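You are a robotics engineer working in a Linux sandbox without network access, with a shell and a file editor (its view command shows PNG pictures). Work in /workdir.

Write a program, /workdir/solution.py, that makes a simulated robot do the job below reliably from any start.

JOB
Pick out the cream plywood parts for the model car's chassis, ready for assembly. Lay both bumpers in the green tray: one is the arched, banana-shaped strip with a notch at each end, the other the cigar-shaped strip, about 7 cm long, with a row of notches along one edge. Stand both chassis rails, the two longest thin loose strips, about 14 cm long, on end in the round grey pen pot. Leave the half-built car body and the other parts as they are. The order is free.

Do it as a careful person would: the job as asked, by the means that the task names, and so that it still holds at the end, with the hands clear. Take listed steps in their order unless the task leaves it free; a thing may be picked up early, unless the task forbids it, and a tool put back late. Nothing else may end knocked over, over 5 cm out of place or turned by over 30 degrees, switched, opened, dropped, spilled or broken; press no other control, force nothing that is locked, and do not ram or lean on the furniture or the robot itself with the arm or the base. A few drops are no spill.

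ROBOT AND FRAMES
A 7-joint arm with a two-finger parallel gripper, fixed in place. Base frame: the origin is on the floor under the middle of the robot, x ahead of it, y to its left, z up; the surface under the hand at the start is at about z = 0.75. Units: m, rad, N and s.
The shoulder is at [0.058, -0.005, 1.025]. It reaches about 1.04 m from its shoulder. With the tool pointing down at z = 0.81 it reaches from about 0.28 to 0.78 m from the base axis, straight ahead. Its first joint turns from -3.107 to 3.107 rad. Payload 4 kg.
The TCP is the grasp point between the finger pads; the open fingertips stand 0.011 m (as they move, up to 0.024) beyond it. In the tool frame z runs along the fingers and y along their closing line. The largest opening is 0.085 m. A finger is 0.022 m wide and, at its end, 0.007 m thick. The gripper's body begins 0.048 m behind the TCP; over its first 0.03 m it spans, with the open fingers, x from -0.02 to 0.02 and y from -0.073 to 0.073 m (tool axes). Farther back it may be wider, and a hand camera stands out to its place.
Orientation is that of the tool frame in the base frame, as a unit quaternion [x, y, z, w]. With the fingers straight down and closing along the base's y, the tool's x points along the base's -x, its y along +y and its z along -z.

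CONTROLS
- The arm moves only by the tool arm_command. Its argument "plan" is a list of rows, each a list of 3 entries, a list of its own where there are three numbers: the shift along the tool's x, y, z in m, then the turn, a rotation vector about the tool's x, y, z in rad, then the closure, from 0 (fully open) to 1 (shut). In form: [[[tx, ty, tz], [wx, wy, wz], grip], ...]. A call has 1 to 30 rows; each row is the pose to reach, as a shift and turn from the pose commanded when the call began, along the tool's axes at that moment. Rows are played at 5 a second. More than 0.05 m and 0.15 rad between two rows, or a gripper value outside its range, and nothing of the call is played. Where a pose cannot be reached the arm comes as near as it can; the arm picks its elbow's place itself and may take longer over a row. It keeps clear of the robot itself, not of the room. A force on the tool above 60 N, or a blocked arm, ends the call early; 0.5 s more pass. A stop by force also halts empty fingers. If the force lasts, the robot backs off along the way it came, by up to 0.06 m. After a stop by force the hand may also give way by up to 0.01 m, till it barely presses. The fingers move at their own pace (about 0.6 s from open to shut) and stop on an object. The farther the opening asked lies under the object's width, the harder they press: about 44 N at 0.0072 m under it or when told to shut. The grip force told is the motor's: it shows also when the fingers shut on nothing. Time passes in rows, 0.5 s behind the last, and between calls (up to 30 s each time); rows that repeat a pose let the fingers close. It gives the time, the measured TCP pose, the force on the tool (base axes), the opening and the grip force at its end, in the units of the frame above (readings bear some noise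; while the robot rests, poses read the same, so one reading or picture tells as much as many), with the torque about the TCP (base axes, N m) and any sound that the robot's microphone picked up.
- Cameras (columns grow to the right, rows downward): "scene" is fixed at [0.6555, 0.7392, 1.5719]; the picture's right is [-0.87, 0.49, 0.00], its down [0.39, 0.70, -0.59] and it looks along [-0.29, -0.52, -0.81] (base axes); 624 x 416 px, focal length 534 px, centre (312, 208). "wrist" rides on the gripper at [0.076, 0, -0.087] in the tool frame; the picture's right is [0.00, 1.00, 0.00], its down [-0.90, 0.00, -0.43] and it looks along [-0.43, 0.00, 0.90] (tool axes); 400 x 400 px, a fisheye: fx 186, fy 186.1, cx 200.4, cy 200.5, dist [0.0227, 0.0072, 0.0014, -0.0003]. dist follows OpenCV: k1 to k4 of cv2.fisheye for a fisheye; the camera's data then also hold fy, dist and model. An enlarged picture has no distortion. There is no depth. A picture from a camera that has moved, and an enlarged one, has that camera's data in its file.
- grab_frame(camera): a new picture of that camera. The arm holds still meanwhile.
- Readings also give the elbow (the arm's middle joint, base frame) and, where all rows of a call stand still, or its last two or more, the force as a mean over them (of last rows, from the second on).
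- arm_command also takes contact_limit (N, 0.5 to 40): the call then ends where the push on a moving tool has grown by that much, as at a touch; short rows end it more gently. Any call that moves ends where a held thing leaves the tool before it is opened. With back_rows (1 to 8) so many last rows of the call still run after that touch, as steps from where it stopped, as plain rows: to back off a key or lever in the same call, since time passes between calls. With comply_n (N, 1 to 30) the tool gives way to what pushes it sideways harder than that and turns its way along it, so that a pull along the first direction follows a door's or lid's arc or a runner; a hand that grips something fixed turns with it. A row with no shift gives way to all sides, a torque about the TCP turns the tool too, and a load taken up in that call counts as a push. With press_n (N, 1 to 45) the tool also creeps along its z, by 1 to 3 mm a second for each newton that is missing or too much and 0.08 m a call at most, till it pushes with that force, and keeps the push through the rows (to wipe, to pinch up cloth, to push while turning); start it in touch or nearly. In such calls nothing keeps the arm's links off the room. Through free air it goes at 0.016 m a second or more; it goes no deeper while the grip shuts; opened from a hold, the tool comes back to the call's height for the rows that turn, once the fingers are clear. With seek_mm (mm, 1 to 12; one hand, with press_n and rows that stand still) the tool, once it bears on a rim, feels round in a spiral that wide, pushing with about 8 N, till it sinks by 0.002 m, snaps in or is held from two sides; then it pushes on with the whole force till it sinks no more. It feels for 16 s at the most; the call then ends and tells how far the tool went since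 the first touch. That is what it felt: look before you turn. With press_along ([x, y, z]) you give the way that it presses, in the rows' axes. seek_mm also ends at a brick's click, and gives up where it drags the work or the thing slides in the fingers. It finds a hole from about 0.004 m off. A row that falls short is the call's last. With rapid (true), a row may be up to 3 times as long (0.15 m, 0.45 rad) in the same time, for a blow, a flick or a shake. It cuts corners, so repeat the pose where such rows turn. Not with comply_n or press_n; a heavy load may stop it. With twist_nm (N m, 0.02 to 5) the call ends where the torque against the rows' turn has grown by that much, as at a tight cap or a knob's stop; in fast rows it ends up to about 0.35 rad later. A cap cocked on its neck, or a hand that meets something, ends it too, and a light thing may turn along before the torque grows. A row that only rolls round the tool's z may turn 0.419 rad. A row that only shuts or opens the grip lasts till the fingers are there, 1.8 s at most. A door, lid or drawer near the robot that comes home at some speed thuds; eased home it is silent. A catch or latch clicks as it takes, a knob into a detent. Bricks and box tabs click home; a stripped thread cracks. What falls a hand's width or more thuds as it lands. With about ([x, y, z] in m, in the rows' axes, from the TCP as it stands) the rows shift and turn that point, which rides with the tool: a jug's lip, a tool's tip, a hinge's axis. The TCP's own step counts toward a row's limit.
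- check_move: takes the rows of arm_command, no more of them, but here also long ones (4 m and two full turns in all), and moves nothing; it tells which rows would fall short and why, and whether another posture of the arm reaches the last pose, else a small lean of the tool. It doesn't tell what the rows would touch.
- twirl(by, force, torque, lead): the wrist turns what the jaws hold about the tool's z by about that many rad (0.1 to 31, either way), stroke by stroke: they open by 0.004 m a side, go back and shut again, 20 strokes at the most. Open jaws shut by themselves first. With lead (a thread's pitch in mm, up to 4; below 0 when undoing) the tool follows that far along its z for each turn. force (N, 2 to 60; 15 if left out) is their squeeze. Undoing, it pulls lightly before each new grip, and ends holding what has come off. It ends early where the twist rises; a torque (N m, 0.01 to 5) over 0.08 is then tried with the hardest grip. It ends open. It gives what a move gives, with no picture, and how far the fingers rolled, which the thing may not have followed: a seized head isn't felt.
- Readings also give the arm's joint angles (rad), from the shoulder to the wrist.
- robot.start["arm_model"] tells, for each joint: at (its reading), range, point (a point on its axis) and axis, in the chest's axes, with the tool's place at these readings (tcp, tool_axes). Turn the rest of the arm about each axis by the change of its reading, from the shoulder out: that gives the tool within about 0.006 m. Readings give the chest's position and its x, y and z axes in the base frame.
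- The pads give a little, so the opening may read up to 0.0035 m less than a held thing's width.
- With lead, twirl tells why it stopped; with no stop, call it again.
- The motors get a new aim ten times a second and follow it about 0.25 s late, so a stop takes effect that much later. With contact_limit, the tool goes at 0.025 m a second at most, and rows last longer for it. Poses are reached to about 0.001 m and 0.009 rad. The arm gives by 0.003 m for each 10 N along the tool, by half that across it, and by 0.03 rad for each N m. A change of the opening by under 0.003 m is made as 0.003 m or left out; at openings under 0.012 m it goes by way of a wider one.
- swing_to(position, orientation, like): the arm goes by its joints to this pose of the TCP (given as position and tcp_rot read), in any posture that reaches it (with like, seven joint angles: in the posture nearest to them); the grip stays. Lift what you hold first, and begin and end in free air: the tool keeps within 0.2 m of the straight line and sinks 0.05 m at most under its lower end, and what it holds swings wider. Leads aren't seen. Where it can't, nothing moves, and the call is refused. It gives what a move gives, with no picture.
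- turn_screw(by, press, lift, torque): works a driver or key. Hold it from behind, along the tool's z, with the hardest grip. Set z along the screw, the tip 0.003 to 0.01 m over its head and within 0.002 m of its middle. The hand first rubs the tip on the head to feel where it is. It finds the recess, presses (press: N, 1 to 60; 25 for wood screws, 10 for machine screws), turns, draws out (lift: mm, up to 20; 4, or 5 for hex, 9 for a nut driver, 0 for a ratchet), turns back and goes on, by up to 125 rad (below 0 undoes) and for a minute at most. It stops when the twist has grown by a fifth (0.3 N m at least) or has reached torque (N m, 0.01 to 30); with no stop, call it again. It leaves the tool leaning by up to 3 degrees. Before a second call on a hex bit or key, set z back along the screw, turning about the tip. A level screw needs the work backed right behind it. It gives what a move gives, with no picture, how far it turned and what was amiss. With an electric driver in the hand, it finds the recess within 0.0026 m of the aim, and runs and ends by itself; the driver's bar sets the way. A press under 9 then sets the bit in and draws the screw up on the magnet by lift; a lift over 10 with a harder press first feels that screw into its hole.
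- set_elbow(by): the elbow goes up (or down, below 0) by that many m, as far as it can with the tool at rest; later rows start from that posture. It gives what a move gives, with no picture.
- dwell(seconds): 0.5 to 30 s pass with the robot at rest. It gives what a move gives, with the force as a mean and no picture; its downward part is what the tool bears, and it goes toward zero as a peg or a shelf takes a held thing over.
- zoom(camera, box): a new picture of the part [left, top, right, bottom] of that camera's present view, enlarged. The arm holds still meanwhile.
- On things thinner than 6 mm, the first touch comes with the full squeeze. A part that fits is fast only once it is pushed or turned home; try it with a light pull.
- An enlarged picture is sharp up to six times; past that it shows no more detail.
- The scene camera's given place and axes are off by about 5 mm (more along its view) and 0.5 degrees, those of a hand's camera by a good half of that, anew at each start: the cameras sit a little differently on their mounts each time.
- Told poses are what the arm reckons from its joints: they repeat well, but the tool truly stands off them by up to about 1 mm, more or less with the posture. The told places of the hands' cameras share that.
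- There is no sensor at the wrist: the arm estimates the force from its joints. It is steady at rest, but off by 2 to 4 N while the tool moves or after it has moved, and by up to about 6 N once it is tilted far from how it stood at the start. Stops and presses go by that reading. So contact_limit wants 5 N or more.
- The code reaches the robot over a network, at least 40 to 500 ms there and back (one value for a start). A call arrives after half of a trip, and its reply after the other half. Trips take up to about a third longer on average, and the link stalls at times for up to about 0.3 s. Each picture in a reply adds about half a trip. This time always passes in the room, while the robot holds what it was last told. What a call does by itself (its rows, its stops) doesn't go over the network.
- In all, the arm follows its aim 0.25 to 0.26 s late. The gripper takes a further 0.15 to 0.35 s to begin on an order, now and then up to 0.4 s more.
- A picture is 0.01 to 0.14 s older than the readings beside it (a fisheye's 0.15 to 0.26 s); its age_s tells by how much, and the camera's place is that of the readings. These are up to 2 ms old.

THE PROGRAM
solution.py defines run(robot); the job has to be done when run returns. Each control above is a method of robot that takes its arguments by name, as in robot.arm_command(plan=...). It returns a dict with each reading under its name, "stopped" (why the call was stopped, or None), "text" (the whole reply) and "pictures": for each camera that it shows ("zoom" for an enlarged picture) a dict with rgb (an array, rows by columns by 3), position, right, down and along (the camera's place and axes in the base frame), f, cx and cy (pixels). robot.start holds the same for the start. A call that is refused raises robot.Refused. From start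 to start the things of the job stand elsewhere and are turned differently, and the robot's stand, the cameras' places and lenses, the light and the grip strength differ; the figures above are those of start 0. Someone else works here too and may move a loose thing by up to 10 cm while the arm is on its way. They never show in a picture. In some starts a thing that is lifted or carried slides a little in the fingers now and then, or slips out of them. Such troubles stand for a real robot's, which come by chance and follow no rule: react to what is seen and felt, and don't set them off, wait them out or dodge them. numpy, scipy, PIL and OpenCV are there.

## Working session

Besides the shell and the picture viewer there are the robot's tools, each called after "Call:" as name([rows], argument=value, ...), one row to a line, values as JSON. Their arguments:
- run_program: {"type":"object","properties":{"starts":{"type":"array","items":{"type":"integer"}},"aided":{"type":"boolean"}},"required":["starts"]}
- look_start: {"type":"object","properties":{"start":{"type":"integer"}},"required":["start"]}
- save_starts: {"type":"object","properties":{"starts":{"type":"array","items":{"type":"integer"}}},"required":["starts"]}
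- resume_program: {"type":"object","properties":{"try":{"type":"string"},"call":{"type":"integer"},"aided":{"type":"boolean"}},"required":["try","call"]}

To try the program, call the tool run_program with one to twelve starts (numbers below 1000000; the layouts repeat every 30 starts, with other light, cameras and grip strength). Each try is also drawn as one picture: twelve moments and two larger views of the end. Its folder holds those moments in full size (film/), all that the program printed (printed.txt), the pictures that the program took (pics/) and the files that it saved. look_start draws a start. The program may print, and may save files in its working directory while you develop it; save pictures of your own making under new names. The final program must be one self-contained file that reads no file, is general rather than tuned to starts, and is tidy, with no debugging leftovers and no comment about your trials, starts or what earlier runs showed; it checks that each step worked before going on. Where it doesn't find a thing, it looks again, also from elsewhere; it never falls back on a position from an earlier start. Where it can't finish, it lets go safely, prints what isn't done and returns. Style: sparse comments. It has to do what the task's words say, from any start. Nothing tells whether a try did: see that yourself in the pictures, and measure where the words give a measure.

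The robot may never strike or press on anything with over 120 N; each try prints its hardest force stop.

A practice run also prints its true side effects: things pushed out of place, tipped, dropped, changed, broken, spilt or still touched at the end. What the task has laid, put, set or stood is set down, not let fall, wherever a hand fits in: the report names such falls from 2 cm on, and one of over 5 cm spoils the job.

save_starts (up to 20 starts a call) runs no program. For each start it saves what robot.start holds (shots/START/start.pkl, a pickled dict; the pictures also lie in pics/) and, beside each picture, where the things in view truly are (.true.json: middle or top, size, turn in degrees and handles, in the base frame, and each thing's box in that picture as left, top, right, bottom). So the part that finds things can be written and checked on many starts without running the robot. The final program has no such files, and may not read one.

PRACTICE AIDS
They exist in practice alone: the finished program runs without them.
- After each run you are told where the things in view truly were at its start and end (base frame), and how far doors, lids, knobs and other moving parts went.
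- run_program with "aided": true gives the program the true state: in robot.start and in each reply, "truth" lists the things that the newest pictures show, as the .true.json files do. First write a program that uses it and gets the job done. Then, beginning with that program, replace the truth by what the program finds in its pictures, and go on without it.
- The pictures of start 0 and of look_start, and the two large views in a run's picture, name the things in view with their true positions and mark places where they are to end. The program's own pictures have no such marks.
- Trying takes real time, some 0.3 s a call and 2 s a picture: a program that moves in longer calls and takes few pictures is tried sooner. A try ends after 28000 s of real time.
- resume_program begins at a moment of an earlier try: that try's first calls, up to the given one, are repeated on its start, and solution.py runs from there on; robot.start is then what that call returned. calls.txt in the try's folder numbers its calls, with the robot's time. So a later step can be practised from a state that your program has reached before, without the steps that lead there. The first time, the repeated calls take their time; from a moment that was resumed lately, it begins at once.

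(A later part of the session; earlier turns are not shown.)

```bash
cd /workdir; sed -n 330,800p src/d_job.py
```

```text
                    self.look_at(part.centre)
                    part, view = self.inspect(shape, part.centre)
                    if not part:
                        self.go_over(spot)
                if part:
                    others = [p for p in self.leads[shape] if np.linalg.norm(p - part.centre) > 0.035]
                    self.leads[shape] = [part.centre] + others
                    return part, view
        return None

    def confirm(self, part):
        """The part as seen from just above it, or None if it isn't there."""
        view, now = self.zoom(part.surroundings(0.3)), self.arm.measured
        for box, side in product(hand_boxes(self.arm.gap)[:2], (1, -1)):
            view.hide(now.p + np.array(list(product(*box.T))) * [1, side, 1] @ now.R.T)
        for fit, z in ((fit_lying, FACE), (fit_overlying, FACE + PLY)):
            seen = fit(view, part)
            if seen.score > SURE - 0.05:
                return settled(view, seen, z)
        return None

    def check_load(self):
        """See how the part sits in the fingers now."""
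        arm = self.arm
        part, R = arm.measured.carry(arm.load), arm.measured.R
        pinch = arm.measured.p + R @ [0, 0, tip_length(arm.gap)]
        pinch = min(part.points(np.linspace([-0.5, 0], [0.5, 0], 60) * part.shape.length),
                    key=lambda p: np.linalg.norm(p - pinch))
        seen = fit_held(self.zoom(part.surroundings(0.35)), part, pinch, R[:, 1])
        if seen.score > 0.65:
            arm.load = arm.measured.take(seen)

    def check_tray(self):
        """See which bumpers lie in the tray."""
        self.locate("tray")
        view = self.zoom(at_height(self.tray.centre, FACE) + 0.08 * circle(16))
        self.laid = {}
        for shape in (CIGAR, BANANA):
            for part in find_parts(view, shape, Grid.around(self.tray.centre, 0.09, 0.001), 2)[:1]:
                if part.score > SURE:
                    self.leads[shape] = [part.centre]
                    if self.in_tray(part):
                        part.centre = view.onto(part.centre, TRAY_FLOOR + PLY)
                        self.laid[shape] = self.frame("tray").take(part)

    def in_tray(self, part):
        return self.tray.room(part.outline()).min() > -0.002

    def in_pot(self, foot):
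        """See whether the pot is still round a held rail's foot: its floor hides the blue table."""
        view = self.glance()
        floor = np.vstack([at_height(self.pot, POT_FLOOR) + r * circle(24) for r in (0.014, 0.021, 0.028)])
        blue = (view.sample(view.neutral, floor) < 0.5) & view.sees(floor)
        return blue.mean() < 0.2 and np.linalg.norm(foot[:2] - self.pot) < POT_RADIUS - 0.003

    def count_standing(self, expected):
        """See how many rails stand in the pot, from up to three places."""
        self.locate("pot")
        best = []
        for aside in (None, 0.07, -0.07):
            if aside:
                self.look_at(at_height(self.pot, 0) + aside * np.cross(UP, unit(at_height(self.pot, 0))))
            view = self.zoom(at_height(self.pot, POT_TOP + 0.04) + 0.065 * circle(16))
            best = max(best, find_standing(view, self.pot), key=len)
            if len(best) >= expected:
                self.standing = best
                break
        return len(best)

    def obstacles(self, with_pot=True):
        """Points on all that stands higher than a flat part."""
        shell = self.solid & ~ndimage.binary_erosion(self.solid)
        shell[:, ::2, ::2] = shell[:, 1::2, 1::2] = False
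        level, row, col = np.nonzero(shell)
        cloud = np.column_stack([self.grid.xy[row, col], self.levels[level]])
        clouds = [cloud[np.linalg.norm(cloud[:, :2] - self.pot, axis=1) > POT_RADIUS + 0.008], self.tray.walls()]
        if with_pot:
            clouds += [at_height(self.pot, z) + POT_RADIUS * circle(48) for z in np.linspace(FACE, POT_TOP, 14)]
            clouds += [at_height(self.pot, POT_TOP) + r * circle(24) for r in (0.01, 0.02, 0.03)]
            clouds += [np.linspace(low, top, 30) for foot, top in self.standing
                       for low in (foot, at_height(top, FACE))]
        return np.vstack(clouds)

    def contents(self):
        """Points on what lies in the tray."""
        outlines = [self.frame("tray").carry(part).outline() for part in self.laid.values()]
        return np.vstack(outlines + [np.zeros((0, 3))])


# ---------------------------------------------------------------- the job

class Job:
    def __init__(self, robot):
        self.troubles = (Mishap, robot.Refused)
        self.arm = Arm(robot)
        self.bench = Bench(robot, self.arm)
        self.stood, self.origin = 0, None

    def route(self, goal):
        """The lowest way to a pose that keeps the hand and its load clear, and wide of the pot."""
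        arm, pot = self.arm, at_height(self.bench.pot, POT_TOP)
        obstacles = np.vstack([self.bench.obstacles()] + [pot + r * circle(48) for r in np.arange(0.06, 0.13, 0.02)])
        for lift in np.arange(0, 0.26, 0.025):
            z = min(arm.pose.p[2], goal.p[2]) + lift
            way = [arm.kinematics.drawn_in(replace(pose, p=at_height(pose.p, max(z, pose.p[2]))))
                   for pose in (arm.pose, goal)]
            if all(clearance(pose, arm.gap, obstacles, arm.load) > 0.011
                   and pose.carry(arm.load).foot()[2] > TABLE + 0.02 for pose in between(way, 0.012, 0.08)):
                break
        return way + [goal]

    def deliveries(self, start, q, held, obstacles):
        """Ranked poses that put a held part in its place, the arm coming from start in posture q."""
        bench = self.bench
        if held.shape is RAIL:
            options = stand_options(bench.pot, held, bench.standing)
        else:
            options = lay_options(bench.tray, held, bench.contents())

        def extra(pose):
            strain = self.arm.kinematics.trace(q, [start] + descent(pose, held))[1]
            room = clearance(pose, RELEASE_GAP, obstacles)
            return strain + shortfall(room, 0.01) + 0.05 * abs(pose.yaw - start.yaw)

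        return cheapest(options, extra, 150)

    def approach(self, pose):
        high = replace(pose, p=at_height(pose.p, self.arm.pose.p[2]))
        return [self.arm.kinematics.drawn_in(high), pose.shifted(APPROACH * UP)]

    def choose_grasp(self, part, flat, failed):
        """The best grasp that is clear of the neighbours and lets the part be put in its place."""
        arm, tall = self.arm, self.bench.obstacles()
        tall = tall[np.linalg.norm(tall[:, :2] - part.centre[:2], axis=1) < 0.3]
        beyond = self.bench.obstacles(with_pot=part.shape is not RAIL)
        options = []
        for cost, grasp in grasp_options(part.shape):
            pose, gap, _ = grasp.on(part)
            if arm.kinematics.in_reach(pose):
                cost += sum(2.0 * (grasp == other) + 1.5 * (grasp.facing == other.facing and grasp.tilt * other.tilt > 0)
                            for other in failed)
                cost += shortfall(clearance(pose, gap, flat), 0.004) + shortfall(clearance(pose, gap, tall), 0.012)
                options.append((cost, grasp))

        def extra(grasp):
            pose = grasp.on(part)[0]
            lifted = pose.shifted(HOVER * UP)
            q, strain = arm.kinematics.trace(arm.q, [arm.pose, *self.approach(pose), pose, lifted])
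            ends = self.deliveries(lifted, q, pose.take(part), beyond) if q is not None else []
            return strain + ends[0][0] if ends else np.inf

        for _, grasp in cheapest(options, extra, 400):
            pose = grasp.on(part)[0]
            if arm.can_follow(self.approach(pose) + [pose]):
                return grasp
        raise Mishap("there is no way to take it")

    def pick(self, part, grasp, flat, insist):
        """Take a part; with insist, also where it is hard to see or lies on something."""
        arm, bench = self.arm, self.bench
        pose, gap, _ = grasp.on(part)
        arm.grip(gap)
        arm.go(*self.approach(pose))
        pot = bench.pot
        bench.glance()
        if np.linalg.norm(bench.pot - pot) > 0.012 and clearance(pose, gap, bench.obstacles()) < 0.01:
            raise Mishap("the pot was moved into the way")
        arm.go(pose.shifted(HOVER * UP), step=0.025)
        seen = bench.confirm(part)
        if seen is None and not insist:
            raise Mishap("it is not where it was")
        part = seen or part
        pose, gap, width = grasp.on(part)
        pose.yaw = arm.pose.yaw + wrap(pose.yaw - arm.pose.yaw)
        arm.go(pose.shifted(HOVER * UP))
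        # At first the fingers stay above whatever a part lies on, so as not to pinch that too.
        shallow = part.raised and not insist and clearance(pose, width, flat) < 0.001
        height = arm.touch(pose, 0.005, part.centre[2] - FACE + (-PLY - 0.0005 if shallow else 0.005))
        if height is not None and height > (0.008 if insist else 0.002):
            raise Mishap("a finger came down on something")
        for opening in (width - 0.004, 0):
            arm.grip(opening)
            if arm.squeeze < 6 or abs(arm.gap - width) > 0.004:
                arm.release(max(arm.gap + 0.004, width + 0.004))
                raise Mishap("the fingers missed it")
        self.origin = at_height(part.centre, part.centre[2] - PLY), arm.pose.yaw
        arm.load = arm.pose.take(part)
        arm.go(arm.pose.shifted(HOVER * UP), step=0.008)
        bench.check_load()

    def deliver(self):
        """Carry the load over its place, look again, and put it there once nothing has shifted."""
        arm, bench = self.arm, self.bench
        rail = arm.load.shape is RAIL
        name = "pot" if rail else "tray"
        for _ in range(6):
            for _, goal in self.deliveries(arm.pose, arm.q, arm.load, bench.obstacles(with_pot=not rail)):
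                lookout, *rest = descent(goal, arm.load)
                way = self.route(lookout)
                if arm.can_follow(way + rest):
                    break
            else:
                raise Mishap(f"there is no way into the {name}")
            planned = bench.frame(name).take(goal.carry(arm.load))
            arm.go(*way, step=0.025)
            bench.check_load()
            bench.glance()
            if name not in bench.fresh:
                bench.locate(name)
                continue
            drift = bench.frame(name).carry(planned).ends() - goal.carry(arm.load).ends()
            if np.linalg.norm(drift, axis=1).max() < 0.009:
                lower = np.argmin(goal.carry(arm.load).ends()[:, 2])
                goal = goal.shifted(drift[lower] if rail else at_height(drift.mean(0), 0))
                if self.stand(goal) if rail else self.lay(goal):
                    return
        raise Mishap(f"it could not be put into the {name}")

    def lay(self, goal):
        arm = self.arm
        arm.go(goal.shifted(HOVER * UP))
        height = arm.touch(goal, 0.006, 0.006)
        arrived = height is None or height < 0.005
        if arrived:
            arm.release(arm.gap + 0.008)
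        arm.go(goal.shifted(HOVER * UP), step=0.012)
        return arrived

    def stand(self, goal):
        arm, bench = self.arm, self.bench
        arm.go(goal.shifted(POT_HOVER * UP))
        height = arm.touch(goal, 0.008, 0.012)
        foot, top = sorted(arm.pose.carry(arm.load).ends(), key=lambda end: end[2])
        inside = bench.in_pot(foot)
        if inside and (height is None or height < 0.015):
            arm.release(RELEASE_GAP)
            bench.standing.append((foot, top))
            self.stood += 1
            arm.go(arm.pose.shifted(-0.05 * arm.pose.R[:, 2]), step=0.012)
            return True
        if inside:
            bench.standing.append((at_height(foot, POT_FLOOR), foot))
        arm.go(goal.shifted(POT_HOVER * UP), step=0.015)
        return False

    def recover(self):
        """Put back whatever is held and take the hand up."""
        arm = self.arm
        for _ in range(3):
            try:
                if arm.load is not None:
                    arm.rise(arm.pose.p[2] + 0.02)
                    back = resting(arm.load, *self.origin)
                    arm.go(*self.route(back.shifted(HOVER * UP)), step=0.025)
                    arm.touch(back, 0.01, 0.01)
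                    arm.release(arm.gap + 0.008)
                return arm.rise(LOOK_HEIGHT)
            except self.troubles as trouble:
                print("while backing off:", trouble)

    def fetch(self, shape):
        """Bring one loose part of a shape to its place."""
        bench, failed, last, lost = self.bench, [], None, None
        for _ in range(7):
            self.origin = None
            try:
                if shape is RAIL and lost is not None and self.fell_into_pot(lost):
                    break
                found = bench.find(shape)
                if found is None:
                    return print(f"{shape.name}: not found")
                part, view = found
                fell = lost is not None and lost[2] > TRAY_FLOOR + 0.065
                if shape is not RAIL and bench.in_tray(part) and not fell:
                    return
                if last is None or np.linalg.norm(part.centre - last) > 0.01:
                    failed = []
                last = part.centre
                flat = litter(view, part)
                failed.append(self.choose_grasp(part, flat, failed))
                self.pick(part, failed[-1], flat, insist=len(failed) > 1)
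                self.deliver()
                break
            except self.troubles as trouble:
                print(f"{shape.name}: {trouble}")
                if self.origin is not None and self.arm.load is None:
                    lost = self.arm.pose.p
                self.recover()
                if self.origin is not None:
                    bench.leads[shape][:1] = [at_height(self.arm.pose.p, FACE)]
        else:
            return
        del bench.leads[shape][:1]

    def fell_into_pot(self, lost):
        near = np.linalg.norm(lost[:2] - self.bench.pot) < 0.12
        inside = near and self.bench.count_standing(self.stood + 1) > self.stood
        self.stood += int(inside)
        return inside

    def check(self, shape):
        if shape is not RAIL:
            self.bench.check_tray()
        elif self.stood:
            self.stood = min(self.stood, self.bench.count_standing(self.stood))
        else:
            self.bench.locate("pot")

    def undone(self):
        return [shape for shape in (CIGAR, BANANA) if shape not in self.bench.laid] + [RAIL] * (2 - self.stood)

    def run(self):
        self.bench.survey()
        for _ in range(3):
            try:
                self.check(CIGAR)
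                self.check(RAIL)
                for shape in self.undone():
                    self.fetch(shape)
                    self.check(shape)
                self.check(CIGAR)
            except self.troubles as trouble:
                print(trouble)
            self.recover()
            if not self.undone():
                return print("Both bumpers lie in the tray and both rails stand in the pot.")
        print("Not seen in place:", ", ".join(shape.name for shape in self.undone()))


def run(robot):
    Job(robot).run()
```

```bash
cd /workdir; cat dev/tr.sh; cat dev/wrap.py; dev/tr.sh 019_start7 50 125 220; ls runs/019_start7 runs/019_start7/pics | head -120
```

```text
#!/bin/bash
# tr.sh RUN FROM TO
awk -v a=$2 -v b=$3 '{ if (match($0,/^   #[0-9]+/)) n=substr($0,5,RLENGTH-4)+0; if (n>=a && n<=b) print }' /workdir/runs/$1/trace.txt | grep -v -e find_parts -e find_tray -e ' zoom ' -e grab_frame -e ' dwell ' | sed -e 's/ F=\[[^]]*\]//' -e 's/np.float64//g' -e 's/arm_command //' -e 's/STOP stopped in row/STOP/' | cut -c1-${4:-200}


# ---- development wrapper
import pickle as _pickle, time as _time, traceback as _tb, functools as _ft
_plain_run = run
_lines = []
_say = print
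def _note(*a): _lines.append(' '.join(str(x) for x in a))
class _Spy:
    def __init__(s, robot):
        s._r = robot; s.start = robot.start; s.Refused = robot.Refused; s.log = [('start', {}, robot.start)]
    def __getattr__(s, name):
        f = getattr(s._r, name)
        def call(**kw):
            try: r = f(**kw)
            except s.Refused as e:
                _note('   REFUSED', name, e); s.log.append((name, kw, str(e))); raise
            s.log.append((name, kw, r)); n = len(s.log) - 1
            if 'position' in r:
                _note(f"   #{n} {name} rows={len(kw.get('plan', []))} t={r['t']} p={r['position']} F={r['ft_force']} gap={r['finger_gap']} g={r['grasp_force']} q={np.round(r['joint angles'], 2).tolist()}", ('STOP ' + r['stopped'][:90]) if r['stopped'] else '', r.get('sound', ''))
            elif name == 'check_move': _note(f'   #{n} check', r['text'].split('truth')[0][:200].strip())
            else: _note(f"   #{n} {name} {kw}")
            return r
        return call
def _fmt(v):
    if isinstance(v, Part): return f"<{v.shape.name[:6]} c={np.round(v.centre, 4).tolist()} yaw={np.degrees(v.yaw):.1f} pitch={np.degrees(np.arcsin(np.clip(v.axes[2, 0], -1, 1))):.1f} s={v.score:.3f}>"
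    if isinstance(v, Shape): return v.name
    if isinstance(v, Pose): return f"<Pose {np.round(v.p, 4).tolist()} {np.degrees([v.yaw, v.tilt, v.lean]).round(1).tolist()}>"
    if isinstance(v, View): return 'view'
    if isinstance(v, (list, tuple)): return '[' + ', '.join(_fmt(x) for x in v[:4]) + ']'
    if isinstance(v, np.ndarray): return str(np.round(v, 4).tolist()) if v.size < 8 else 'arr'
    if isinstance(v, float): return '%.4f' % v
    return str(v)
def _trace(f, name):
    @_ft.wraps(f)
    def g(*a, **k):
        t = _time.process_time(); r = f(*a, **k)
        _note(f" {name} -> {_fmt(r)} ({_time.process_time() - t:.1f}s)"); return r
    return g
def run(robot):
    spy = _Spy(robot); G = globals()
    def _both(*a): _note('>>', *a); _say(f'#{len(spy.log) - 1}', *a)
    G['print'] = _both
    for n in ('camera_offset', 'find_parts', 'find_tray', 'find_pot', 'fit_held', 'find_standing', 'find_overlying'): G[n] = _trace(G[n], n)
    for n in ('choose_grasp', 'route', 'stand', 'lay'): setattr(Job, n, _trace(getattr(Job, n), n))
    for n in ('find', 'confirm', 'count_standing'): setattr(Bench, n, _trace(getattr(Bench, n), n))
    Arm.touch = _trace(Arm.touch, 'touch')
    try: _plain_run(spy)
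    except Exception: print(_tb.format_exc())
    finally:
        _pickle.dump(spy.log, open('log.pkl', 'wb')); print('cpu %.0f' % _time.process_time()); open('trace.txt', 'w').write('\n'.join(_lines))
   #51 rows=6 t=116.1 p=[0.4824, 0.4257, 0.9553] gap=0.024 g=0.1 q=[0.9, 0.77, 0.24, 1.01, -0.17, 1.38, 0.03]  
 find_pot -> [[0.2664, 0.6126], 1.4202] (0.5s)
 find -> [<banana c=[0.5376, 0.4801, 0.753] yaw=-4.0 pitch=0.0 s=0.975>, view] (5.5s)
   #55 check every row is in reach
 choose_grasp -> Grasp(along=0.012, facing=-1, tilt=(0.15707963267948966)) (1.8s)
   #56 rows=1 t=128.1 p=[0.4824, 0.4257, 0.9553] gap=0.0272 g=0.1 q=[0.89, 0.77, 0.24, 1.01, -0.17, 1.38, 0.03]  
   #57 rows=24 t=133.8 p=[0.5466, 0.4761, 0.909] gap=0.0272 g=0.0 q=[0.7, 1.24, -0.23, 0.17, 0.08, 1.82, 2.1]  
   #58 rows=1 t=135.0 p=[0.5517, 0.48, 0.8853] gap=0.0272 g=0.2 q=[0.7, 1.28, -0.22, 0.15, 0.08, 1.8, 2.11]  
 find_pot -> [[0.488, 0.6394], 0.2151] (0.5s)
   #60 rows=4 t=138.1 p=[0.5524, 0.4802, 0.8062] gap=0.0272 g=0.0 q=[0.67, 1.28, -0.23, 0.41, 0.08, 1.54, 2.11]  
 confirm -> <banana c=[0.5336, 0.4806, 0.753] yaw=-4.0 pitch=0.0 s=0.973> (0.1s)
   #63 rows=1 t=141.6 p=[0.5481, 0.4808, 0.8058] gap=0.0272 g=0.1 q=[0.67, 1.27, -0.23, 0.45, 0.08, 1.52, 2.1]  
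   #64 rows=6 t=143.6 p=[0.5481, 0.4809, 0.7796] gap=0.0272 g=0.1 q=[0.67, 1.29, -0.23, 0.48, 0.09, 1.47, 2.11]  
   #65 rows=11 t=146.7 p=[0.5481, 0.4808, 0.7754] gap=0.0221 g=0.1 q=[0.67, 1.29, -0.23, 0.49, 0.09, 1.45, 2.11] STOP 10: the force on the tool changed by as much as was asked; the commanded po 
 touch -> -0.0000 (0.0s)
   #66 rows=1 t=148.6 p=[0.5487, 0.4803, 0.7754] gap=0.0163 g=17.3 q=[0.67, 1.29, -0.23, 0.49, 0.09, 1.45, 2.11]  
   #67 rows=1 t=150.1 p=[0.5487, 0.4803, 0.7754] gap=0.0163 g=35.7 q=[0.67, 1.29, -0.23, 0.49, 0.09, 1.45, 2.11]  
   #68 rows=4 t=151.7 p=[0.5482, 0.4806, 0.805] gap=0.0013 g=1.2 q=[0.67, 1.26, -0.23, 0.46, 0.09, 1.5, 2.1] STOP 4: the held thing left the tool; the commanded pose is now the measured one 
>> banana-shaped bumper: the part slipped out of the fingers
   #69 rows=5 t=153.6 p=[0.5333, 0.4678, 0.9553] gap=0.0 g=29.0 q=[0.69, 1.14, -0.24, 0.25, 0.08, 1.84, 2.08]  
   #70 rows=22 t=158.8 p=[0.4765, 0.4169, 0.9549] gap=0.0 g=29.2 q=[0.87, 0.74, 0.18, 1.06, -0.12, 1.35, 0.01]  
 find_pot -> [[0.2667, 0.6117], 1.5389] (0.9s)
   #74 rows=2 t=170.2 p=[0.4736, 0.4755, 0.9549] gap=0.0 g=29.3 q=[0.92, 0.86, 0.19, 0.83, -0.14, 1.47, 0.01]  
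 find_pot -> [[0.2656, 0.6126], 1.2287] (0.7s)
 find_overlying -> <banana c=[0.5276, 0.5279, 0.7541] yaw=65.4 pitch=0.0 s=0.809> (1.5s)
 find -> [<banana c=[0.5275, 0.528, 0.756] yaw=65.4 pitch=0.0 s=0.809>, view] (11.3s)
   #78 check every row is in reach
 choose_grasp -> Grasp(along=0.0, facing=1, tilt=(0.3665191429188092)) (4.2s)
   #79 rows=1 t=182.7 p=[0.4736, 0.4752, 0.9551] gap=0.0227 g=0.1 q=[0.92, 0.86, 0.19, 0.84, -0.14, 1.46, 0.01]  
   #80 rows=8 t=185.2 p=[0.5297, 0.525, 0.8901] gap=0.0227 g=0.1 q=[0.79, 0.83, 0.01, 1.16, -0.19, 0.81, 0.47]  
 find_pot -> [[0.6746, 0.5339], 0.2779] (0.8s)
   #82 rows=4 t=188.5 p=[0.5298, 0.5245, 0.8096] gap=0.0227 g=0.0 q=[0.78, 0.94, -0.02, 1.23, -0.19, 0.64, 0.5]  
 confirm -> None (0.2s)
>> banana-shaped bumper: it is not where it was
   #85 rows=6 t=193.0 p=[0.5298, 0.5244, 0.9551] gap=0.0227 g=0.1 q=[0.8, 0.78, 0.03, 1.05, -0.18, 0.97, 0.44]  
   #86 rows=6 t=195.1 p=[0.4743, 0.4742, 0.9559] gap=0.0227 g=0.2 q=[0.92, 0.85, 0.18, 0.84, -0.14, 1.46, 0.0]  
 find_pot -> [[0.2664, 0.6122], 1.2017] (0.9s)
 find_overlying -> <banana c=[0.4982, 0.3515, 0.756] yaw=-49.0 pitch=0.0 s=-0.080> (4.1s)
 find_overlying -> <banana c=[0.5278, 0.5281, 0.7511] yaw=-114.6 pitch=0.0 s=0.795> (1.7s)
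 find -> [<banana c=[0.5278, 0.5282, 0.756] yaw=-114.6 pitch=0.0 s=0.795>, view] (16.8s)
   #92 check every row is in reach
 choose_grasp -> Grasp(along=0.0, facing=-1, tilt=(0.24434609527920614)) (5.5s)
   #93 rows=1 t=223.8 p=[0.4743, 0.4743, 0.9549] gap=0.0227 g=0.0 q=[0.92, 0.85, 0.18, 0.84, -0.14, 1.46, 0.0]  
   #94 rows=7 t=226.1 p=[0.5304, 0.5267, 0.8899] gap=0.0227 g=0.0 q=[0.82, 0.92, 0.05, 0.95, -0.14, 1.05, 0.4]  
 find_pot -> [[0.6749, 0.5402], 0.2646] (0.6s)
   #96 rows=4 t=229.3 p=[0.5305, 0.5258, 0.8088] gap=0.0227 g=0.1 q=[0.83, 1.0, 0.06, 1.04, -0.17, 0.87, 0.44]  
 confirm -> None (0.4s)
   #99 rows=1 t=233.0 p=[0.5303, 0.5256, 0.8088] gap=0.0227 g=0.0 q=[0.83, 1.0, 0.06, 1.04, -0.17, 0.87, 0.44]  
   #100 rows=6 t=235.0 p=[0.5304, 0.5257, 0.7844] gap=0.0227 g=0.1 q=[0.83, 1.03, 0.05, 1.06, -0.17, 0.83, 0.44]  
   #101 rows=14 t=238.6 p=[0.53, 0.5255, 0.7758] gap=0.0227 g=0.5 q=[0.83, 1.04, 0.05, 1.06, -0.17, 0.81, 0.45] STOP 14: the force on the tool changed by as much as was asked; the commanded po 
 touch -> -0.0033 (0.0s)
   #102 rows=1 t=240.1 p=[0.5303, 0.5255, 0.7761] gap=0.0147 g=19.9 q=[0.83, 1.04, 0.06, 1.06, -0.17, 0.81, 0.44]  
   #103 rows=1 t=241.5 p=[0.5299, 0.5262, 0.7761] gap=0.0147 g=35.3 q=[0.83, 1.04, 0.06, 1.06, -0.17, 0.81, 0.44]  
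   #104 rows=4 t=243.2 p=[0.5303, 0.5262, 0.8057] gap=0.0147 g=35.7 q=[0.83, 1.0, 0.06, 1.04, -0.17, 0.87, 0.43]  
 fit_held -> <banana c=[0.5214, 0.5134, 0.7752] yaw=-113.5 pitch=-26.5 s=0.738> (0.7s)
 route -> [<Pose [0.53, 0.5259, 0.8558] [65.4, 14.0, 0.0]>, <Pose [0.6508, 0.2812, 0.8558] [-37.7, -12.5, 0.0]>, <Pose [0.6508, 0.2812, 0.8077] [-37.7, -12.5, 0.0]>] (0.1s)
   #107 check every row is in reach
   #108 rows=24 t=253.0 p=[0.6509, 0.2821, 0.8077] gap=0.0147 g=35.8 q=[0.46, 1.16, 0.35, 0.7, -0.5, 1.46, -0.85]  
 fit_held -> <banana c=[0.6287, 0.3025, 0.7873] yaw=143.3 pitch=-0.9 s=0.741> (0.6s)
 find_pot -> [[0.6034, 0.0907], 0.0261] (0.1s)
   #112 rows=1 t=258.2 p=[0.6475, 0.2793, 0.8079] gap=0.0147 g=35.5 q=[0.46, 1.14, 0.35, 0.74, -0.5, 1.44, -0.84]  
   #113 rows=5 t=260.1 p=[0.6483, 0.2789, 0.8] gap=0.0147 g=35.8 q=[0.46, 1.16, 0.35, 0.74, -0.5, 1.43, -0.84] STOP 5: the force on the tool changed by as much as was asked; the commanded pos 
 touch -> 0.0223 (0.0s)
   #114 rows=1 t=261.2 p=[0.6482, 0.2784, 0.8067] gap=0.0147 g=35.8 q=[0.46, 1.15, 0.35, 0.73, -0.5, 1.44, -0.84]  
 lay -> False (0.0s)
 route -> [<Pose [0.6473, 0.2787, 0.8077] [-37.7, -12.5, 0.0]>, <Pose [0.6067, 0.2801, 0.816] [-126.6, -1.9, 0.0]>, <Pose [0.6067, 0.2801, 0.816] [-126.6, -1.9, 0.0]>] (0.1s)
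   #115 check every row is in reach
   #116 rows=18 t=266.9 p=[0.6072, 0.2803, 0.8156] gap=0.0147 g=36.3 q=[0.8, 1.0, 0.74, 1.2, -0.7, 1.16, -2.24]  
 fit_held -> <banana c=[0.624, 0.2994, 0.7904] yaw=54.8 pitch=-11.9 s=0.763> (0.6s)
 find_pot -> [[0.6134, 0.2432], 0.0856] (0.2s)
   #120 rows=1 t=271.9 p=[0.613, 0.2793, 0.815] gap=0.0147 g=35.9 q=[0.79, 1.01, 0.74, 1.18, -0.7, 1.17, -2.25]  
   #121 rows=5 t=273.7 p=[0.6133, 0.2792, 0.7912] gap=0.0147 g=35.7 q=[0.78, 1.04, 0.72, 1.19, -0.71, 1.12, -2.23]  
   #122 rows=13 t=277.0 p=[0.6135, 0.2794, 0.7851] gap=0.0147 g=36.2 q=[0.78, 1.05, 0.72, 1.19, -0.71, 1.12, -2.23] STOP 12: the force on the tool changed by as much as was asked; the commanded po 
 touch -> -0.0009 (0.0s)
   #123 rows=1 t=278.8 p=[0.6136, 0.2795, 0.7851] gap=0.0227 g=0.1 q=[0.78, 1.05, 0.72, 1.19, -0.71, 1.12, -2.23]  
   #124 rows=3 t=280.2 p=[0.6129, 0.2793, 0.8163] gap=0.0227 g=0.1 q=[0.79, 1.01, 0.74, 1.18, -0.69, 1.17, -2.25]  
 lay -> True (0.0s)
   #125 rows=5 t=282.2 p=[0.6135, 0.2793, 0.9554] gap=0.0227 g=0.1 q=[0.77, 0.87, 0.78, 0.97, -0.59, 1.47, -2.35]  
runs/019_start7:
calls.txt
film
film.png
log.pkl
pics
printed.txt
solution.py
trace.txt

runs/019_start7/pics:
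000_scene.json
000_scene.png
000_wrist.json
000_wrist.png
001_scene.json
001_scene.png
002_zoom.json
002_zoom.png
003_zoom.json
003_zoom.png
010_zoom.json
010_zoom.png
014_zoom.json
014_zoom.png
015_wrist.json
015_wrist.png
018_zoom.json
018_zoom.png
020_wrist.json
020_wrist.png
023_wrist.json
023_wrist.png
026_zoom.json
026_zoom.png
031_wrist.json
031_wrist.png
035_zoom.json
035_zoom.png
045_zoom.json
045_zoom.png
050_zoom.json
050_zoom.png
051_wrist.json
051_wrist.png
062_wrist.json
062_wrist.png
064_zoom.json
064_zoom.png
067_wrist.json
067_wrist.png
070_zoom.json
070_zoom.png
076_wrist.json
076_wrist.png
079_zoom.json
079_zoom.png
091_wrist.json
091_wrist.png
093_zoom.json
093_zoom.png
096_wrist.json
096_wrist.png
098_zoom.json
098_zoom.png
103_wrist.json
103_wrist.png
106_zoom.json
106_zoom.png
110_wrist.json
110_wrist.png
113_zoom.json
113_zoom.png
115_zoom.json
115_zoom.png
120_wrist.json
120_wrist.png
123_zoom.json
123_zoom.png
132_zoom.json
132_zoom.png
137_zoom.json
137_zoom.png
138_wrist.json
138_wrist.png
146_zoom.json
146_zoom.png
147_wrist.json
147_wrist.png
158_wrist.json
158_wrist.png
160_zoom.json
160_zoom.png
163_wrist.json
163_wrist.png
165_zoom.json
165_zoom.png
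171_wrist.json
171_wrist.png
174_zoom.json
174_zoom.png
183_zoom.json
183_zoom.png
187_zoom.json
187_zoom.png
188_wrist.json
188_wrist.png
192_zoom.json
192_zoom.png
193_wrist.json
193_wrist.png
198_wrist.json
198_wrist.png
206_wrist.json
206_wrist.png
208_zoom.json
208_zoom.png
210_wrist.json
210_wrist.png
213_zoom.json
```

```bash
cd /workdir; cat src/b_vision.py
```

```text
# ---------------------------------------------------------------- vision

class View:
    """A picture, its camera, and how much each pixel looks like each material."""

    def __init__(self, picture, shift=0.0, tool=None):
        self.camera, self.tool = picture, tool
        self.eye = np.array(picture["position"], float) + shift
        self.axes = np.array([picture["right"], picture["down"], picture["along"]], float)
        self.rgb = np.asarray(picture["rgb"], np.float32)[..., :3]
        self.hidden = np.zeros(self.rgb.shape[:2], np.uint8)
        red, green, blue = cv2.split(cv2.GaussianBlur(self.rgb, (0, 0), 0.6) + 1)
        self.blue = (red < 0.55 * blue) & (green < 0.9 * blue) & (blue > 75)
        red0, green0, blue0 = self.table_colour()
        lit = (red - red0) / np.maximum(blue0 - red0, 30)
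        self.cream = ramp(lit, 0.2, 0.7) * ramp(blue / red, 0.45, 0.6)
        self.green = ramp(green / np.maximum(red, blue), 1.05, 1.25) * ramp(green, 10, 25)
        self.neutral = ramp(red / blue, 0.4, 0.8) * ramp(red / blue, 1.5, 1.25) * (1 - self.green)
        self.grey = self.neutral * ramp(green / green0, 0.35, 0.55) * ramp(green / green0, 1.65, 1.35)
        self.bare = ((red / blue < red0 / blue0 + 0.2) & (green < 0.95 * blue)
                     & (blue > 0.45 * blue0)).astype(np.float32)

    def table_colour(self):
        """The blue top's colour near each pixel: the reference for light and colour cast."""
        height, width = self.blue.shape
        weight = self.blue.astype(np.float32)
        stack = cv2.resize(np.dstack([self.rgb * weight[..., None], weight]),
                           (width // 8, height // 8), interpolation=cv2.INTER_AREA)
        stack = (cv2.GaussianBlur(stack, (0, 0), 2) + 0.02 * cv2.GaussianBlur(stack, (0, 0), 8)
                 + 1e-4 * np.float32([40, 120, 200, 1]))
        return cv2.split(cv2.resize(stack[..., :3] / stack[..., 3:], (width, height)) + 1)

    def pixels(self, points):
        c = self.camera
        x, y, z = np.moveaxis((points - self.eye) @ self.axes.T, -1, 0)
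        if c.get("model") == "fisheye":
            r = np.hypot(x, y) + 1e-9
            t = np.arctan2(r, z)
            scale = t * np.polyval(list(c["dist"][::-1]) + [1], t * t) / r
            ahead = t < 1.1
        else:
            scale, ahead = 1 / np.maximum(z, 1e-3), z > 1e-3
        uv = np.stack([c["cx"] + c["f"] * x * scale, c["cy"] + c.get("fy", c["f"]) * y * scale], -1)
        return np.where(ahead[..., None], uv, -1e4).astype(np.float32)

    def sample(self, layer, points):
        uv = self.pixels(points).reshape(-1, 2) - 0.5
        block = np.resize(uv, (len(uv) // 256 + 1, 256, 2))
        values = cv2.remap(layer, block, None, cv2.INTER_LINEAR).reshape(-1, *layer.shape[2:])
        return values[:len(uv)].reshape(points.shape[:-1] + layer.shape[2:])

    def top(self, layer, grid, z):
        return self.sample(layer, at_height(grid.xy, z))

    def sees(self, points):
        """Whether points are in the picture and, for the wrist camera, short of the fingers."""
        uv = self.pixels(points)
        seen = np.all((uv > 1) & (uv < np.array(self.blue.shape[::-1]) - 1), -1)
        if self.tool is not None:
            ray = (points - self.eye) @ self.tool
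            seen &= ray[..., 0] > -0.56 * ray[..., 2]
        return seen & (self.sample(self.hidden, points) == 0)

    def hide(self, corners):
        """Count what lies behind a convex body as unseen."""
        hull = cv2.convexHull(self.pixels(corners).astype(np.int32))
        cv2.fillPoly(self.hidden, [hull], 1)
        cv2.polylines(self.hidden, [hull], True, 1, 5)

    def grain(self, point):
        """The size of a pixel at a point."""
        return np.linalg.norm(point - self.eye) / self.camera["f"]

    def onto(self, points, z):
        """Where the rays through points meet a level plane."""
        ray = points - self.eye
        return self.eye + ray * ((z - self.eye[2]) / np.minimum(ray[..., 2:], -1e-3))


def table_outline(views):
    grid = Grid.around(np.zeros(2), 1.3, 0.005)
    blue = np.any([v.top(v.blue.astype(np.float32), grid, TABLE) > 0.5 for v in views], 0)
    labels, count = ndimage.label(ndimage.binary_opening(blue, iterations=2))
    if not count:
        return REACH * circle(24)[:, :2]
    main = labels == np.argmax(np.bincount(labels.ravel())[1:]) + 1
    return cv2.convexHull(grid.xy[main].astype(np.float32))[:, 0].astype(float)


def probe(view, part, band):
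    """The creaminess, and the depth inside the part, of the probes in view near its outline."""
    near = np.abs(part.shape.depth) < band
    points = part.points(part.shape.probes[near])
    shown = view.sample(view.hidden, points) == 0
    shown |= shown.mean() < 0.5
    return view.sample(view.cream, points[shown]), part.shape.depth[near][shown]


def contrast(view, part, band):
    """1 where the picture is cream just inside the part's outline and not just outside it."""
    cream, depth = probe(view, part, band)
    return cream[depth > 0].mean() - cream[depth <= 0].mean()


def likeness(view, part):
    """The correlation of the picture with the part's outline, blurred as the camera would."""
    blur = 0.0003 + 0.9 * view.grain(part.centre)
    cream, depth = probe(view, part, min(0.0015 + 2 * blur, 0.004))
    return np.corrcoef(cream, np.tanh(depth / blur))[0, 1] if cream.std() > 0.05 else 0.0


def relief(view, part, band):
    """1 where a dark side or a shadow runs all round a cream part's outline."""
    edge, step = part.shape.edge, band / 2 * part.shape.normals
    inner, rim, outer = (np.log(view.sample(view.rgb, part.points(edge + k * step))[:, 0] + 10)
                         for k in (-1, 0.5, 1))
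    fall = np.clip((inner - np.minimum(rim, outer)) / 0.12, -1, 1)
    fall *= view.sample(view.cream, part.points(edge - step))
    shown = view.sees(part.points(edge))
    return fall[shown].sum() / max(shown.sum(), 0.6 * len(edge))


def refine(view, part, measure, bands):
    """Refine a level part's place and turn, and its height by its apparent size."""
    def posed(v):
        centre = view.onto(part.centre + [v[0], v[1], 0], part.centre[2] + v[3])
        return replace(part, centre=centre, axes=turn(v[2] * UP) @ part.axes)

    def score(v):
        return measure(view, posed(v), band) - 150 * v[3] ** 2

    v = np.zeros(4)
    slides = np.array([np.r_[part.axes[:2, :2] @ offset, 0, 0]
                       for offset in product(np.arange(-0.008, 0.009, 0.002), (-0.003, 0, 0.003))])
    for band in bands:
        v, _ = polish(score, max(v + slides, key=score),
                      [band / 3, band / 3, 0.6 * band / part.shape.length, 0.002])
    return posed(v)


def fit_lying(view, part):
    best = refine(view, part, contrast, (0.004, max(0.0015, 2 * view.grain(part.centre))))
    return replace(best, score=likeness(view, best))


def fit_overlying(view, part):
    best = refine(view, part, relief, (0.004, 0.002))
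    return replace(best, score=relief(view, best, 0.002) - 0.08)


def correlate(layer, grid, offsets, weights):
    """At each cell of a grid, the weighted sum of a layer's values at some offsets."""
    cells = np.round(offsets / grid.step).astype(int)
    half = np.abs(cells).max()
    kernel = np.zeros((2 * half + 1, 2 * half + 1), np.float32)
    np.add.at(kernel, tuple(cells.T[::-1] + half), weights)
    return cv2.filter2D(layer, -1, kernel, borderType=cv2.BORDER_CONSTANT)


def find_parts(view, shape, grid, count, allowed=None):
    """The best places of a shape lying within a grid, best first."""
    cream = view.top(view.cream, grid, FACE)
    inside, ring = shape.depth > 0, (shape.depth < 0) & (shape.depth > -0.004)
    weight = inside / inside.sum() - ring / ring.sum()
    best, best_yaw = np.full(grid.shape, -9, np.float32), np.zeros(grid.shape)
    for yaw in np.arange(0, 2 * np.pi, 0.005 / shape.length):
        score = correlate(cream, grid, shape.probes @ turn(yaw * UP)[:2, :2].T, weight)
        best_yaw[score > best] = yaw
        best = np.maximum(best, score)
    if allowed is not None:
        best[~allowed] = -9
    found = []
    for cell in peaks(best, count, 0.4 * shape.length / grid.step):
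        if best[cell] > 0.3:
            centre = at_height(grid.xy[cell], FACE)
            fits = [fit_lying(view, lying(shape, centre, best_yaw[cell] + flip, mirror))
                    for flip, mirror in ((0, 1), (0, -1), (np.pi, 1), (np.pi, -1))]
            found.append(max(fits, key=lambda p: p.score))
    return sorted(found, key=lambda p: -p.score)


def find_overlying(view, shape, grid):
    """The best place of a shape that lies on other pale things and shows only by its relief."""
    z = FACE + PLY
    red = cv2.GaussianBlur(np.log(view.top(view.rgb, grid, z)[..., 0] + 10), (0, 0), 0.8)
    slopes = np.array(np.gradient(red)[::-1])
    slopes *= view.sees(at_height(grid.xy, z)) / (np.hypot(*slopes) + 0.03)
    found = []
    for yaw, mirror in product(np.arange(0, 2 * np.pi, 0.003 / shape.length), (1, -1)):
        axes = lying(shape, None, yaw, mirror).axes[:2, :2]
        score = sum(correlate(slope, grid, shape.edge @ axes.T, -weights)
                    for slope, weights in zip(slopes, axes @ shape.normals.T))
        cell = np.unravel_index(np.argmax(score), score.shape)
        found.append(lying(shape, at_height(grid.xy[cell], z), yaw, mirror, score[cell]))
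    found.sort(key=lambda p: -p.score)
    return max((fit_overlying(view, part) for part in found[:6]), key=lambda p: p.score)


def settled(view, part, z=FACE):
    """The part with its face at a likely height, unless it clearly lies higher."""
    if part.centre[2] > FACE + 0.007:
        return part
    return replace(part, centre=view.onto(part.centre, z))


def litter(view, part):
    """Points on the flat things round a part."""
    grid = Grid.around(part.centre, part.shape.length / 2 + 0.03, 0.001)
    z = part.centre[2]
    taken = (view.top(np.maximum(view.bare, view.green), grid, z) < 0.5) & view.sees(at_height(grid.xy, z))
    own = ndimage.binary_dilation(grid.fill(part.outline()), iterations=3)
    taken = ndimage.binary_opening(taken & ~own & (view.top(view.cream, grid, z) > 0.4))
    taken[::2, ::2] = taken[1::2, 1::2] = False
    return at_height(grid.xy[taken], z - 0.001)


def sharpness(view, part, span, pivot):
    """How well a part's outline, away from the fingers, runs along edges of a pale thing."""
    edge, step = part.shape.edge, span * part.shape.normals
    inner, outer = (view.sample(view.rgb, part.points(edge + k * step)) + 10 for k in (-1, 1))
    jump = ramp(np.abs(inner - outer).sum(1) / (inner + outer).sum(1), 0.01, 0.1)
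    pale = ramp(inner[:, 0] / inner[:, 2], 0.6, 0.8) * ramp(inner[:, 1], 50, 80)
    free = np.linalg.norm(part.points(edge) - pivot, axis=1) > 0.016
    return np.mean((jump * pale)[free])


def fit_held(view, part, pivot, axis):
    """The pose of a part in the fingers: it may have slid, or swung about their axis."""
    def posed(v):
        rotation = turn(v[1] * axis) @ turn(v[3] * part.axes[:, 2])
        slid = replace(part, centre=part.points(np.array([v[0], v[2]])))
        return slid.moved(rotation, pivot - rotation @ pivot)

    def score(v, span):
        return sharpness(view, posed(v), span, pivot) - 0.05 * abs(v[1]) - abs(v[0])

    starts = product(np.arange(-0.021, 0.022, 0.003), np.arange(-0.9, 0.91, 0.075), [0], [-0.03, 0, 0.03])
    fits = []
    for v in [np.zeros(4)] + sorted(starts, key=lambda v: -score(v, 0.0016))[:4]:
        for span in (0.0016, 0.0008):
            v, value = polish(lambda v: score(v, span), v, [span, 0.03, span / 2, 0.012])
        fits.append((value, v))
    value, v = max(fits, key=lambda fit: fit[0])
    return replace(posed(v), score=value)


def camera_offset(wide, narrow, gaps, tcp):
    """The wrist camera's offset on its mount, from its view of the pads at two openings."""
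    change = np.abs(wide.rgb - narrow.rgb).sum(-1) / (wide.rgb.sum(-1) + narrow.rgb.sum(-1) + 60)
    change = ramp(cv2.GaussianBlur(change, (0, 0), 0.7), 0.04, 0.16)
    inside, outside = [], []
    for gap, side, depth in product(gaps, (1, -1), (0.0003, 0.0008, 0.0016)):
        tip, y = tip_length(gap), gap / 2
        edges = [([PAD_HALF, y + 0.001, tip], [PAD_HALF, y + 0.005, tip], [0.7, 0, 0.7], 10),
                 ([0.008, y, tip], [-0.008, y, tip], [0, -1, 0], 8),
                 ([-PAD_HALF, y, tip - 0.004], [-PAD_HALF, y, tip - 0.012], [0, -1, 0], 4)]
        for a, b, out, count in edges:
            line, step = np.linspace(a, b, count), depth * np.array(out)
            inside.append((line - step) * [1, side, 1])
            outside.append((line + step) * [1, side, 1])
    inside, outside = np.vstack(inside), np.vstack(outside)

    def score(offset):
        a, b = (wide.sample(change, tcp + (points - offset) @ wide.tool.T) for points in (inside, outside))
        return a.mean() - b.mean()

    steps = np.arange(-0.009, 0.0091, 0.0015)
    return polish(score, max(product(steps, repeat=3), key=lambda v: score(np.array(v))), [0.0007] * 3)


def find_tray(view, grid, allowed):
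    green = (view.top(view.green, grid, TRAY_TOP - 0.008) > 0.5) & allowed
    labels, count = ndimage.label(ndimage.binary_closing(green, iterations=2))
    sizes = np.bincount(labels.ravel())[1:] * grid.step ** 2
    if not count or sizes.max() < 0.003:
        return None
    (x, y), (a, b), angle = cv2.minAreaRect(grid.xy[labels == np.argmax(sizes) + 1].astype(np.float32))
    patch = Grid.around(np.array([x, y]), 0.13, 0.001)
    # Bare table speaks against the tray; whatever lies in it or hides it says nothing.
    green = view.top(view.green, patch, TRAY_TOP) > 0.5
    bare = (view.top(view.bare, patch, TRAY_TOP) > 0.5) & ~green
    corners = TRAY_HALF * np.array([[1, 1], [-1, 1], [-1, -1], [1, -1]])

    def silhouette(v, grown=0.0):
        tray, ring = Tray(v[:2], v[2]), corners + grown * np.sign(corners)
        points = np.vstack([tray.points(ring, TRAY_TOP), view.onto(tray.points(ring, TABLE), TRAY_TOP)])
        return patch.fill(cv2.convexHull(points[:, :2].astype(np.float32))[:, 0])

    def score(v):
        return sum(green[mask].sum() - bare[mask].sum()
                   for mask in (silhouette(v, grown) for grown in (-0.002, 0, 0.002))) / 3e4

    yaw = np.radians(angle) + (np.pi / 2 if b > a else 0)
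    v, _ = max((polish(score, [x, y, yaw + k * np.pi / 2], [0.006, 0.006, 0.08]) for k in (0, 1)),
               key=lambda result: result[1])
    core = silhouette(v, -0.004)
    fringe = silhouette(v, 0.012) & ~silhouette(v, 0.004)
    if bare[core].mean() > 0.04 or green[fringe].mean() > 0.08 or green[core].mean() < 0.35:
        return None
    return Tray(v[:2], v[2], green[core].mean())


def pot_likeness(view, xy):
    """Evidence for the pot at xy: a grey floor with an edge, and a rim that stands out."""
    ring = circle(48)

    def across(points):
        """Outward directions, square to the line of sight."""
        normal = unit(np.cross(np.cross(UP, ring), points - view.eye))
        return normal * np.sign((normal * ring).sum(1, keepdims=True))

    def mean(values, points):
        seen = view.sees(points)
        return values[seen].sum() / max(seen.sum(), 0.7 * len(seen))

    base = at_height(xy, POT_FLOOR)
    disc = np.vstack([base + r * ring for r in (0.012, 0.024, 0.033)])
    floor = mean(view.sample(view.grey, disc), disc)
    foot = base + (POT_RADIUS - 0.001) * ring
    rim = at_height(xy, POT_TOP - 0.003) + (POT_RADIUS - 0.001) * ring
    edge = ridge = 0.0
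    for span in (0.004, 0.008):
        step = span * across(foot)
        edge += mean(view.sample(view.grey, foot - step) - view.sample(view.grey, foot + step), foot) / 2
        step = (span + 0.002) * across(rim)
        inner, middle, outer = (view.sample(view.rgb, rim + k * step) for k in (-1, 0, 1))
        jump = np.minimum(np.abs(middle - inner).sum(1), np.abs(middle - outer).sum(1))
        ridge += mean(ramp(jump / (middle.sum(1) + 30), 0.02, 0.2) * view.sample(view.neutral, rim), rim) / 2
    return floor * (edge + 2 * ridge)


def find_pot(view, grid, allowed):
    """The likeliest place of the pot, and its score."""
    r = np.hypot(*np.mgrid[-0.055:0.0551:grid.step, -0.055:0.0551:grid.step])
    disc, ring = r < 0.037, (r > 0.043) & (r < 0.055)
    kernel = (disc / disc.sum() - 0.7 * ring / ring.sum()).astype(np.float32)
    grey = view.top(view.grey, grid, POT_FLOOR) * view.sees(at_height(grid.xy, POT_FLOOR))
    score = cv2.filter2D(grey.astype(np.float32), -1, kernel, borderType=cv2.BORDER_CONSTANT)
    score[~allowed] = -9
    shifts = 0.004 * np.array(list(product(range(-3, 4), repeat=2)))
    fits = []
    for cell in peaks(score, 3, 0.03 / grid.step):
        if score[cell] > 0.15:
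            start = max(grid.xy[cell] + shifts, key=lambda xy: pot_likeness(view, xy))
            fits.append(polish(lambda xy: pot_likeness(view, xy), start, [0.002, 0.002]))
    return max(fits, key=lambda fit: fit[1], default=(np.zeros(2), 0.0))


def find_standing(view, pot):
    """Rails that lean in the pot, seen from above, each as its (foot, top)."""
    feet = Grid.around(pot, 0.036, 0.004).xy.reshape(-1, 2)
    feet = at_height(feet[np.linalg.norm(feet - pot[:2], axis=1) < 0.036], POT_FLOOR)
    rests = at_height(pot, POT_TOP) + (POT_RADIUS - 0.005) * circle(72)
    feet, rests = np.repeat(feet, len(rests), 0), np.tile(rests, (len(feet), 1))
    ways = unit(rests - feet)
    lines = feet[:, None] + ways[:, None] * np.linspace(0.02, RAIL.length - 0.006, 20)[:, None]
    side = 0.011 * unit(np.cross(ways, rests - view.eye))[:, None]
    grain = view.grain(rests[0])
    red, _, blue = cv2.split(cv2.GaussianBlur(view.rgb, (0, 0), 0.0012 / grain) + 1)
    bright, warm = (layer / np.percentile(view.sample(layer, feet[::72]), 35)
                    for layer in (red, red / blue))
    # Plywood is brighter or warmer than the pot's floor, and less blue than what lies round that.
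    inner = np.maximum(ramp(bright, 1.2, 1.45) * ramp(warm, 0.8, 0.9),
                       ramp(warm, 1.12, 1.25) * ramp(bright, 0.5, 0.8))
    outer = np.maximum(inner, ramp(warm, 0.85, 1.0))
    outside = np.linalg.norm(view.onto(lines, POT_FLOOR)[..., :2] - pot, axis=-1) > POT_RADIUS + 0.008
    middle, left, right = (np.where(outside, view.sample(outer, points), view.sample(inner, points))
                           for points in (lines, lines - side, lines + side))
    steps = np.linalg.norm(np.gradient(view.pixels(lines), axis=1), axis=-1) * grain
    evidence = (middle * (1 - 0.45 * (left + right)) - 0.3) * steps * np.where(outside, 1, 0.6)
    found = []
    while len(found) < 2 and evidence.sum(1).max() > 0.0105:
        best = np.argmax(evidence.sum(1))
        found.append((feet[best], feet[best] + RAIL.length * ways[best]))
        ends = view.pixels(np.array(found[-1])).astype(int)
        taken = cv2.line(np.zeros_like(red), tuple(ends[0]), tuple(ends[1]), 1, int(0.024 / grain))
        evidence[(view.sample(taken, lines) > 0.5) & (evidence > 0)] = 0
    return found
```

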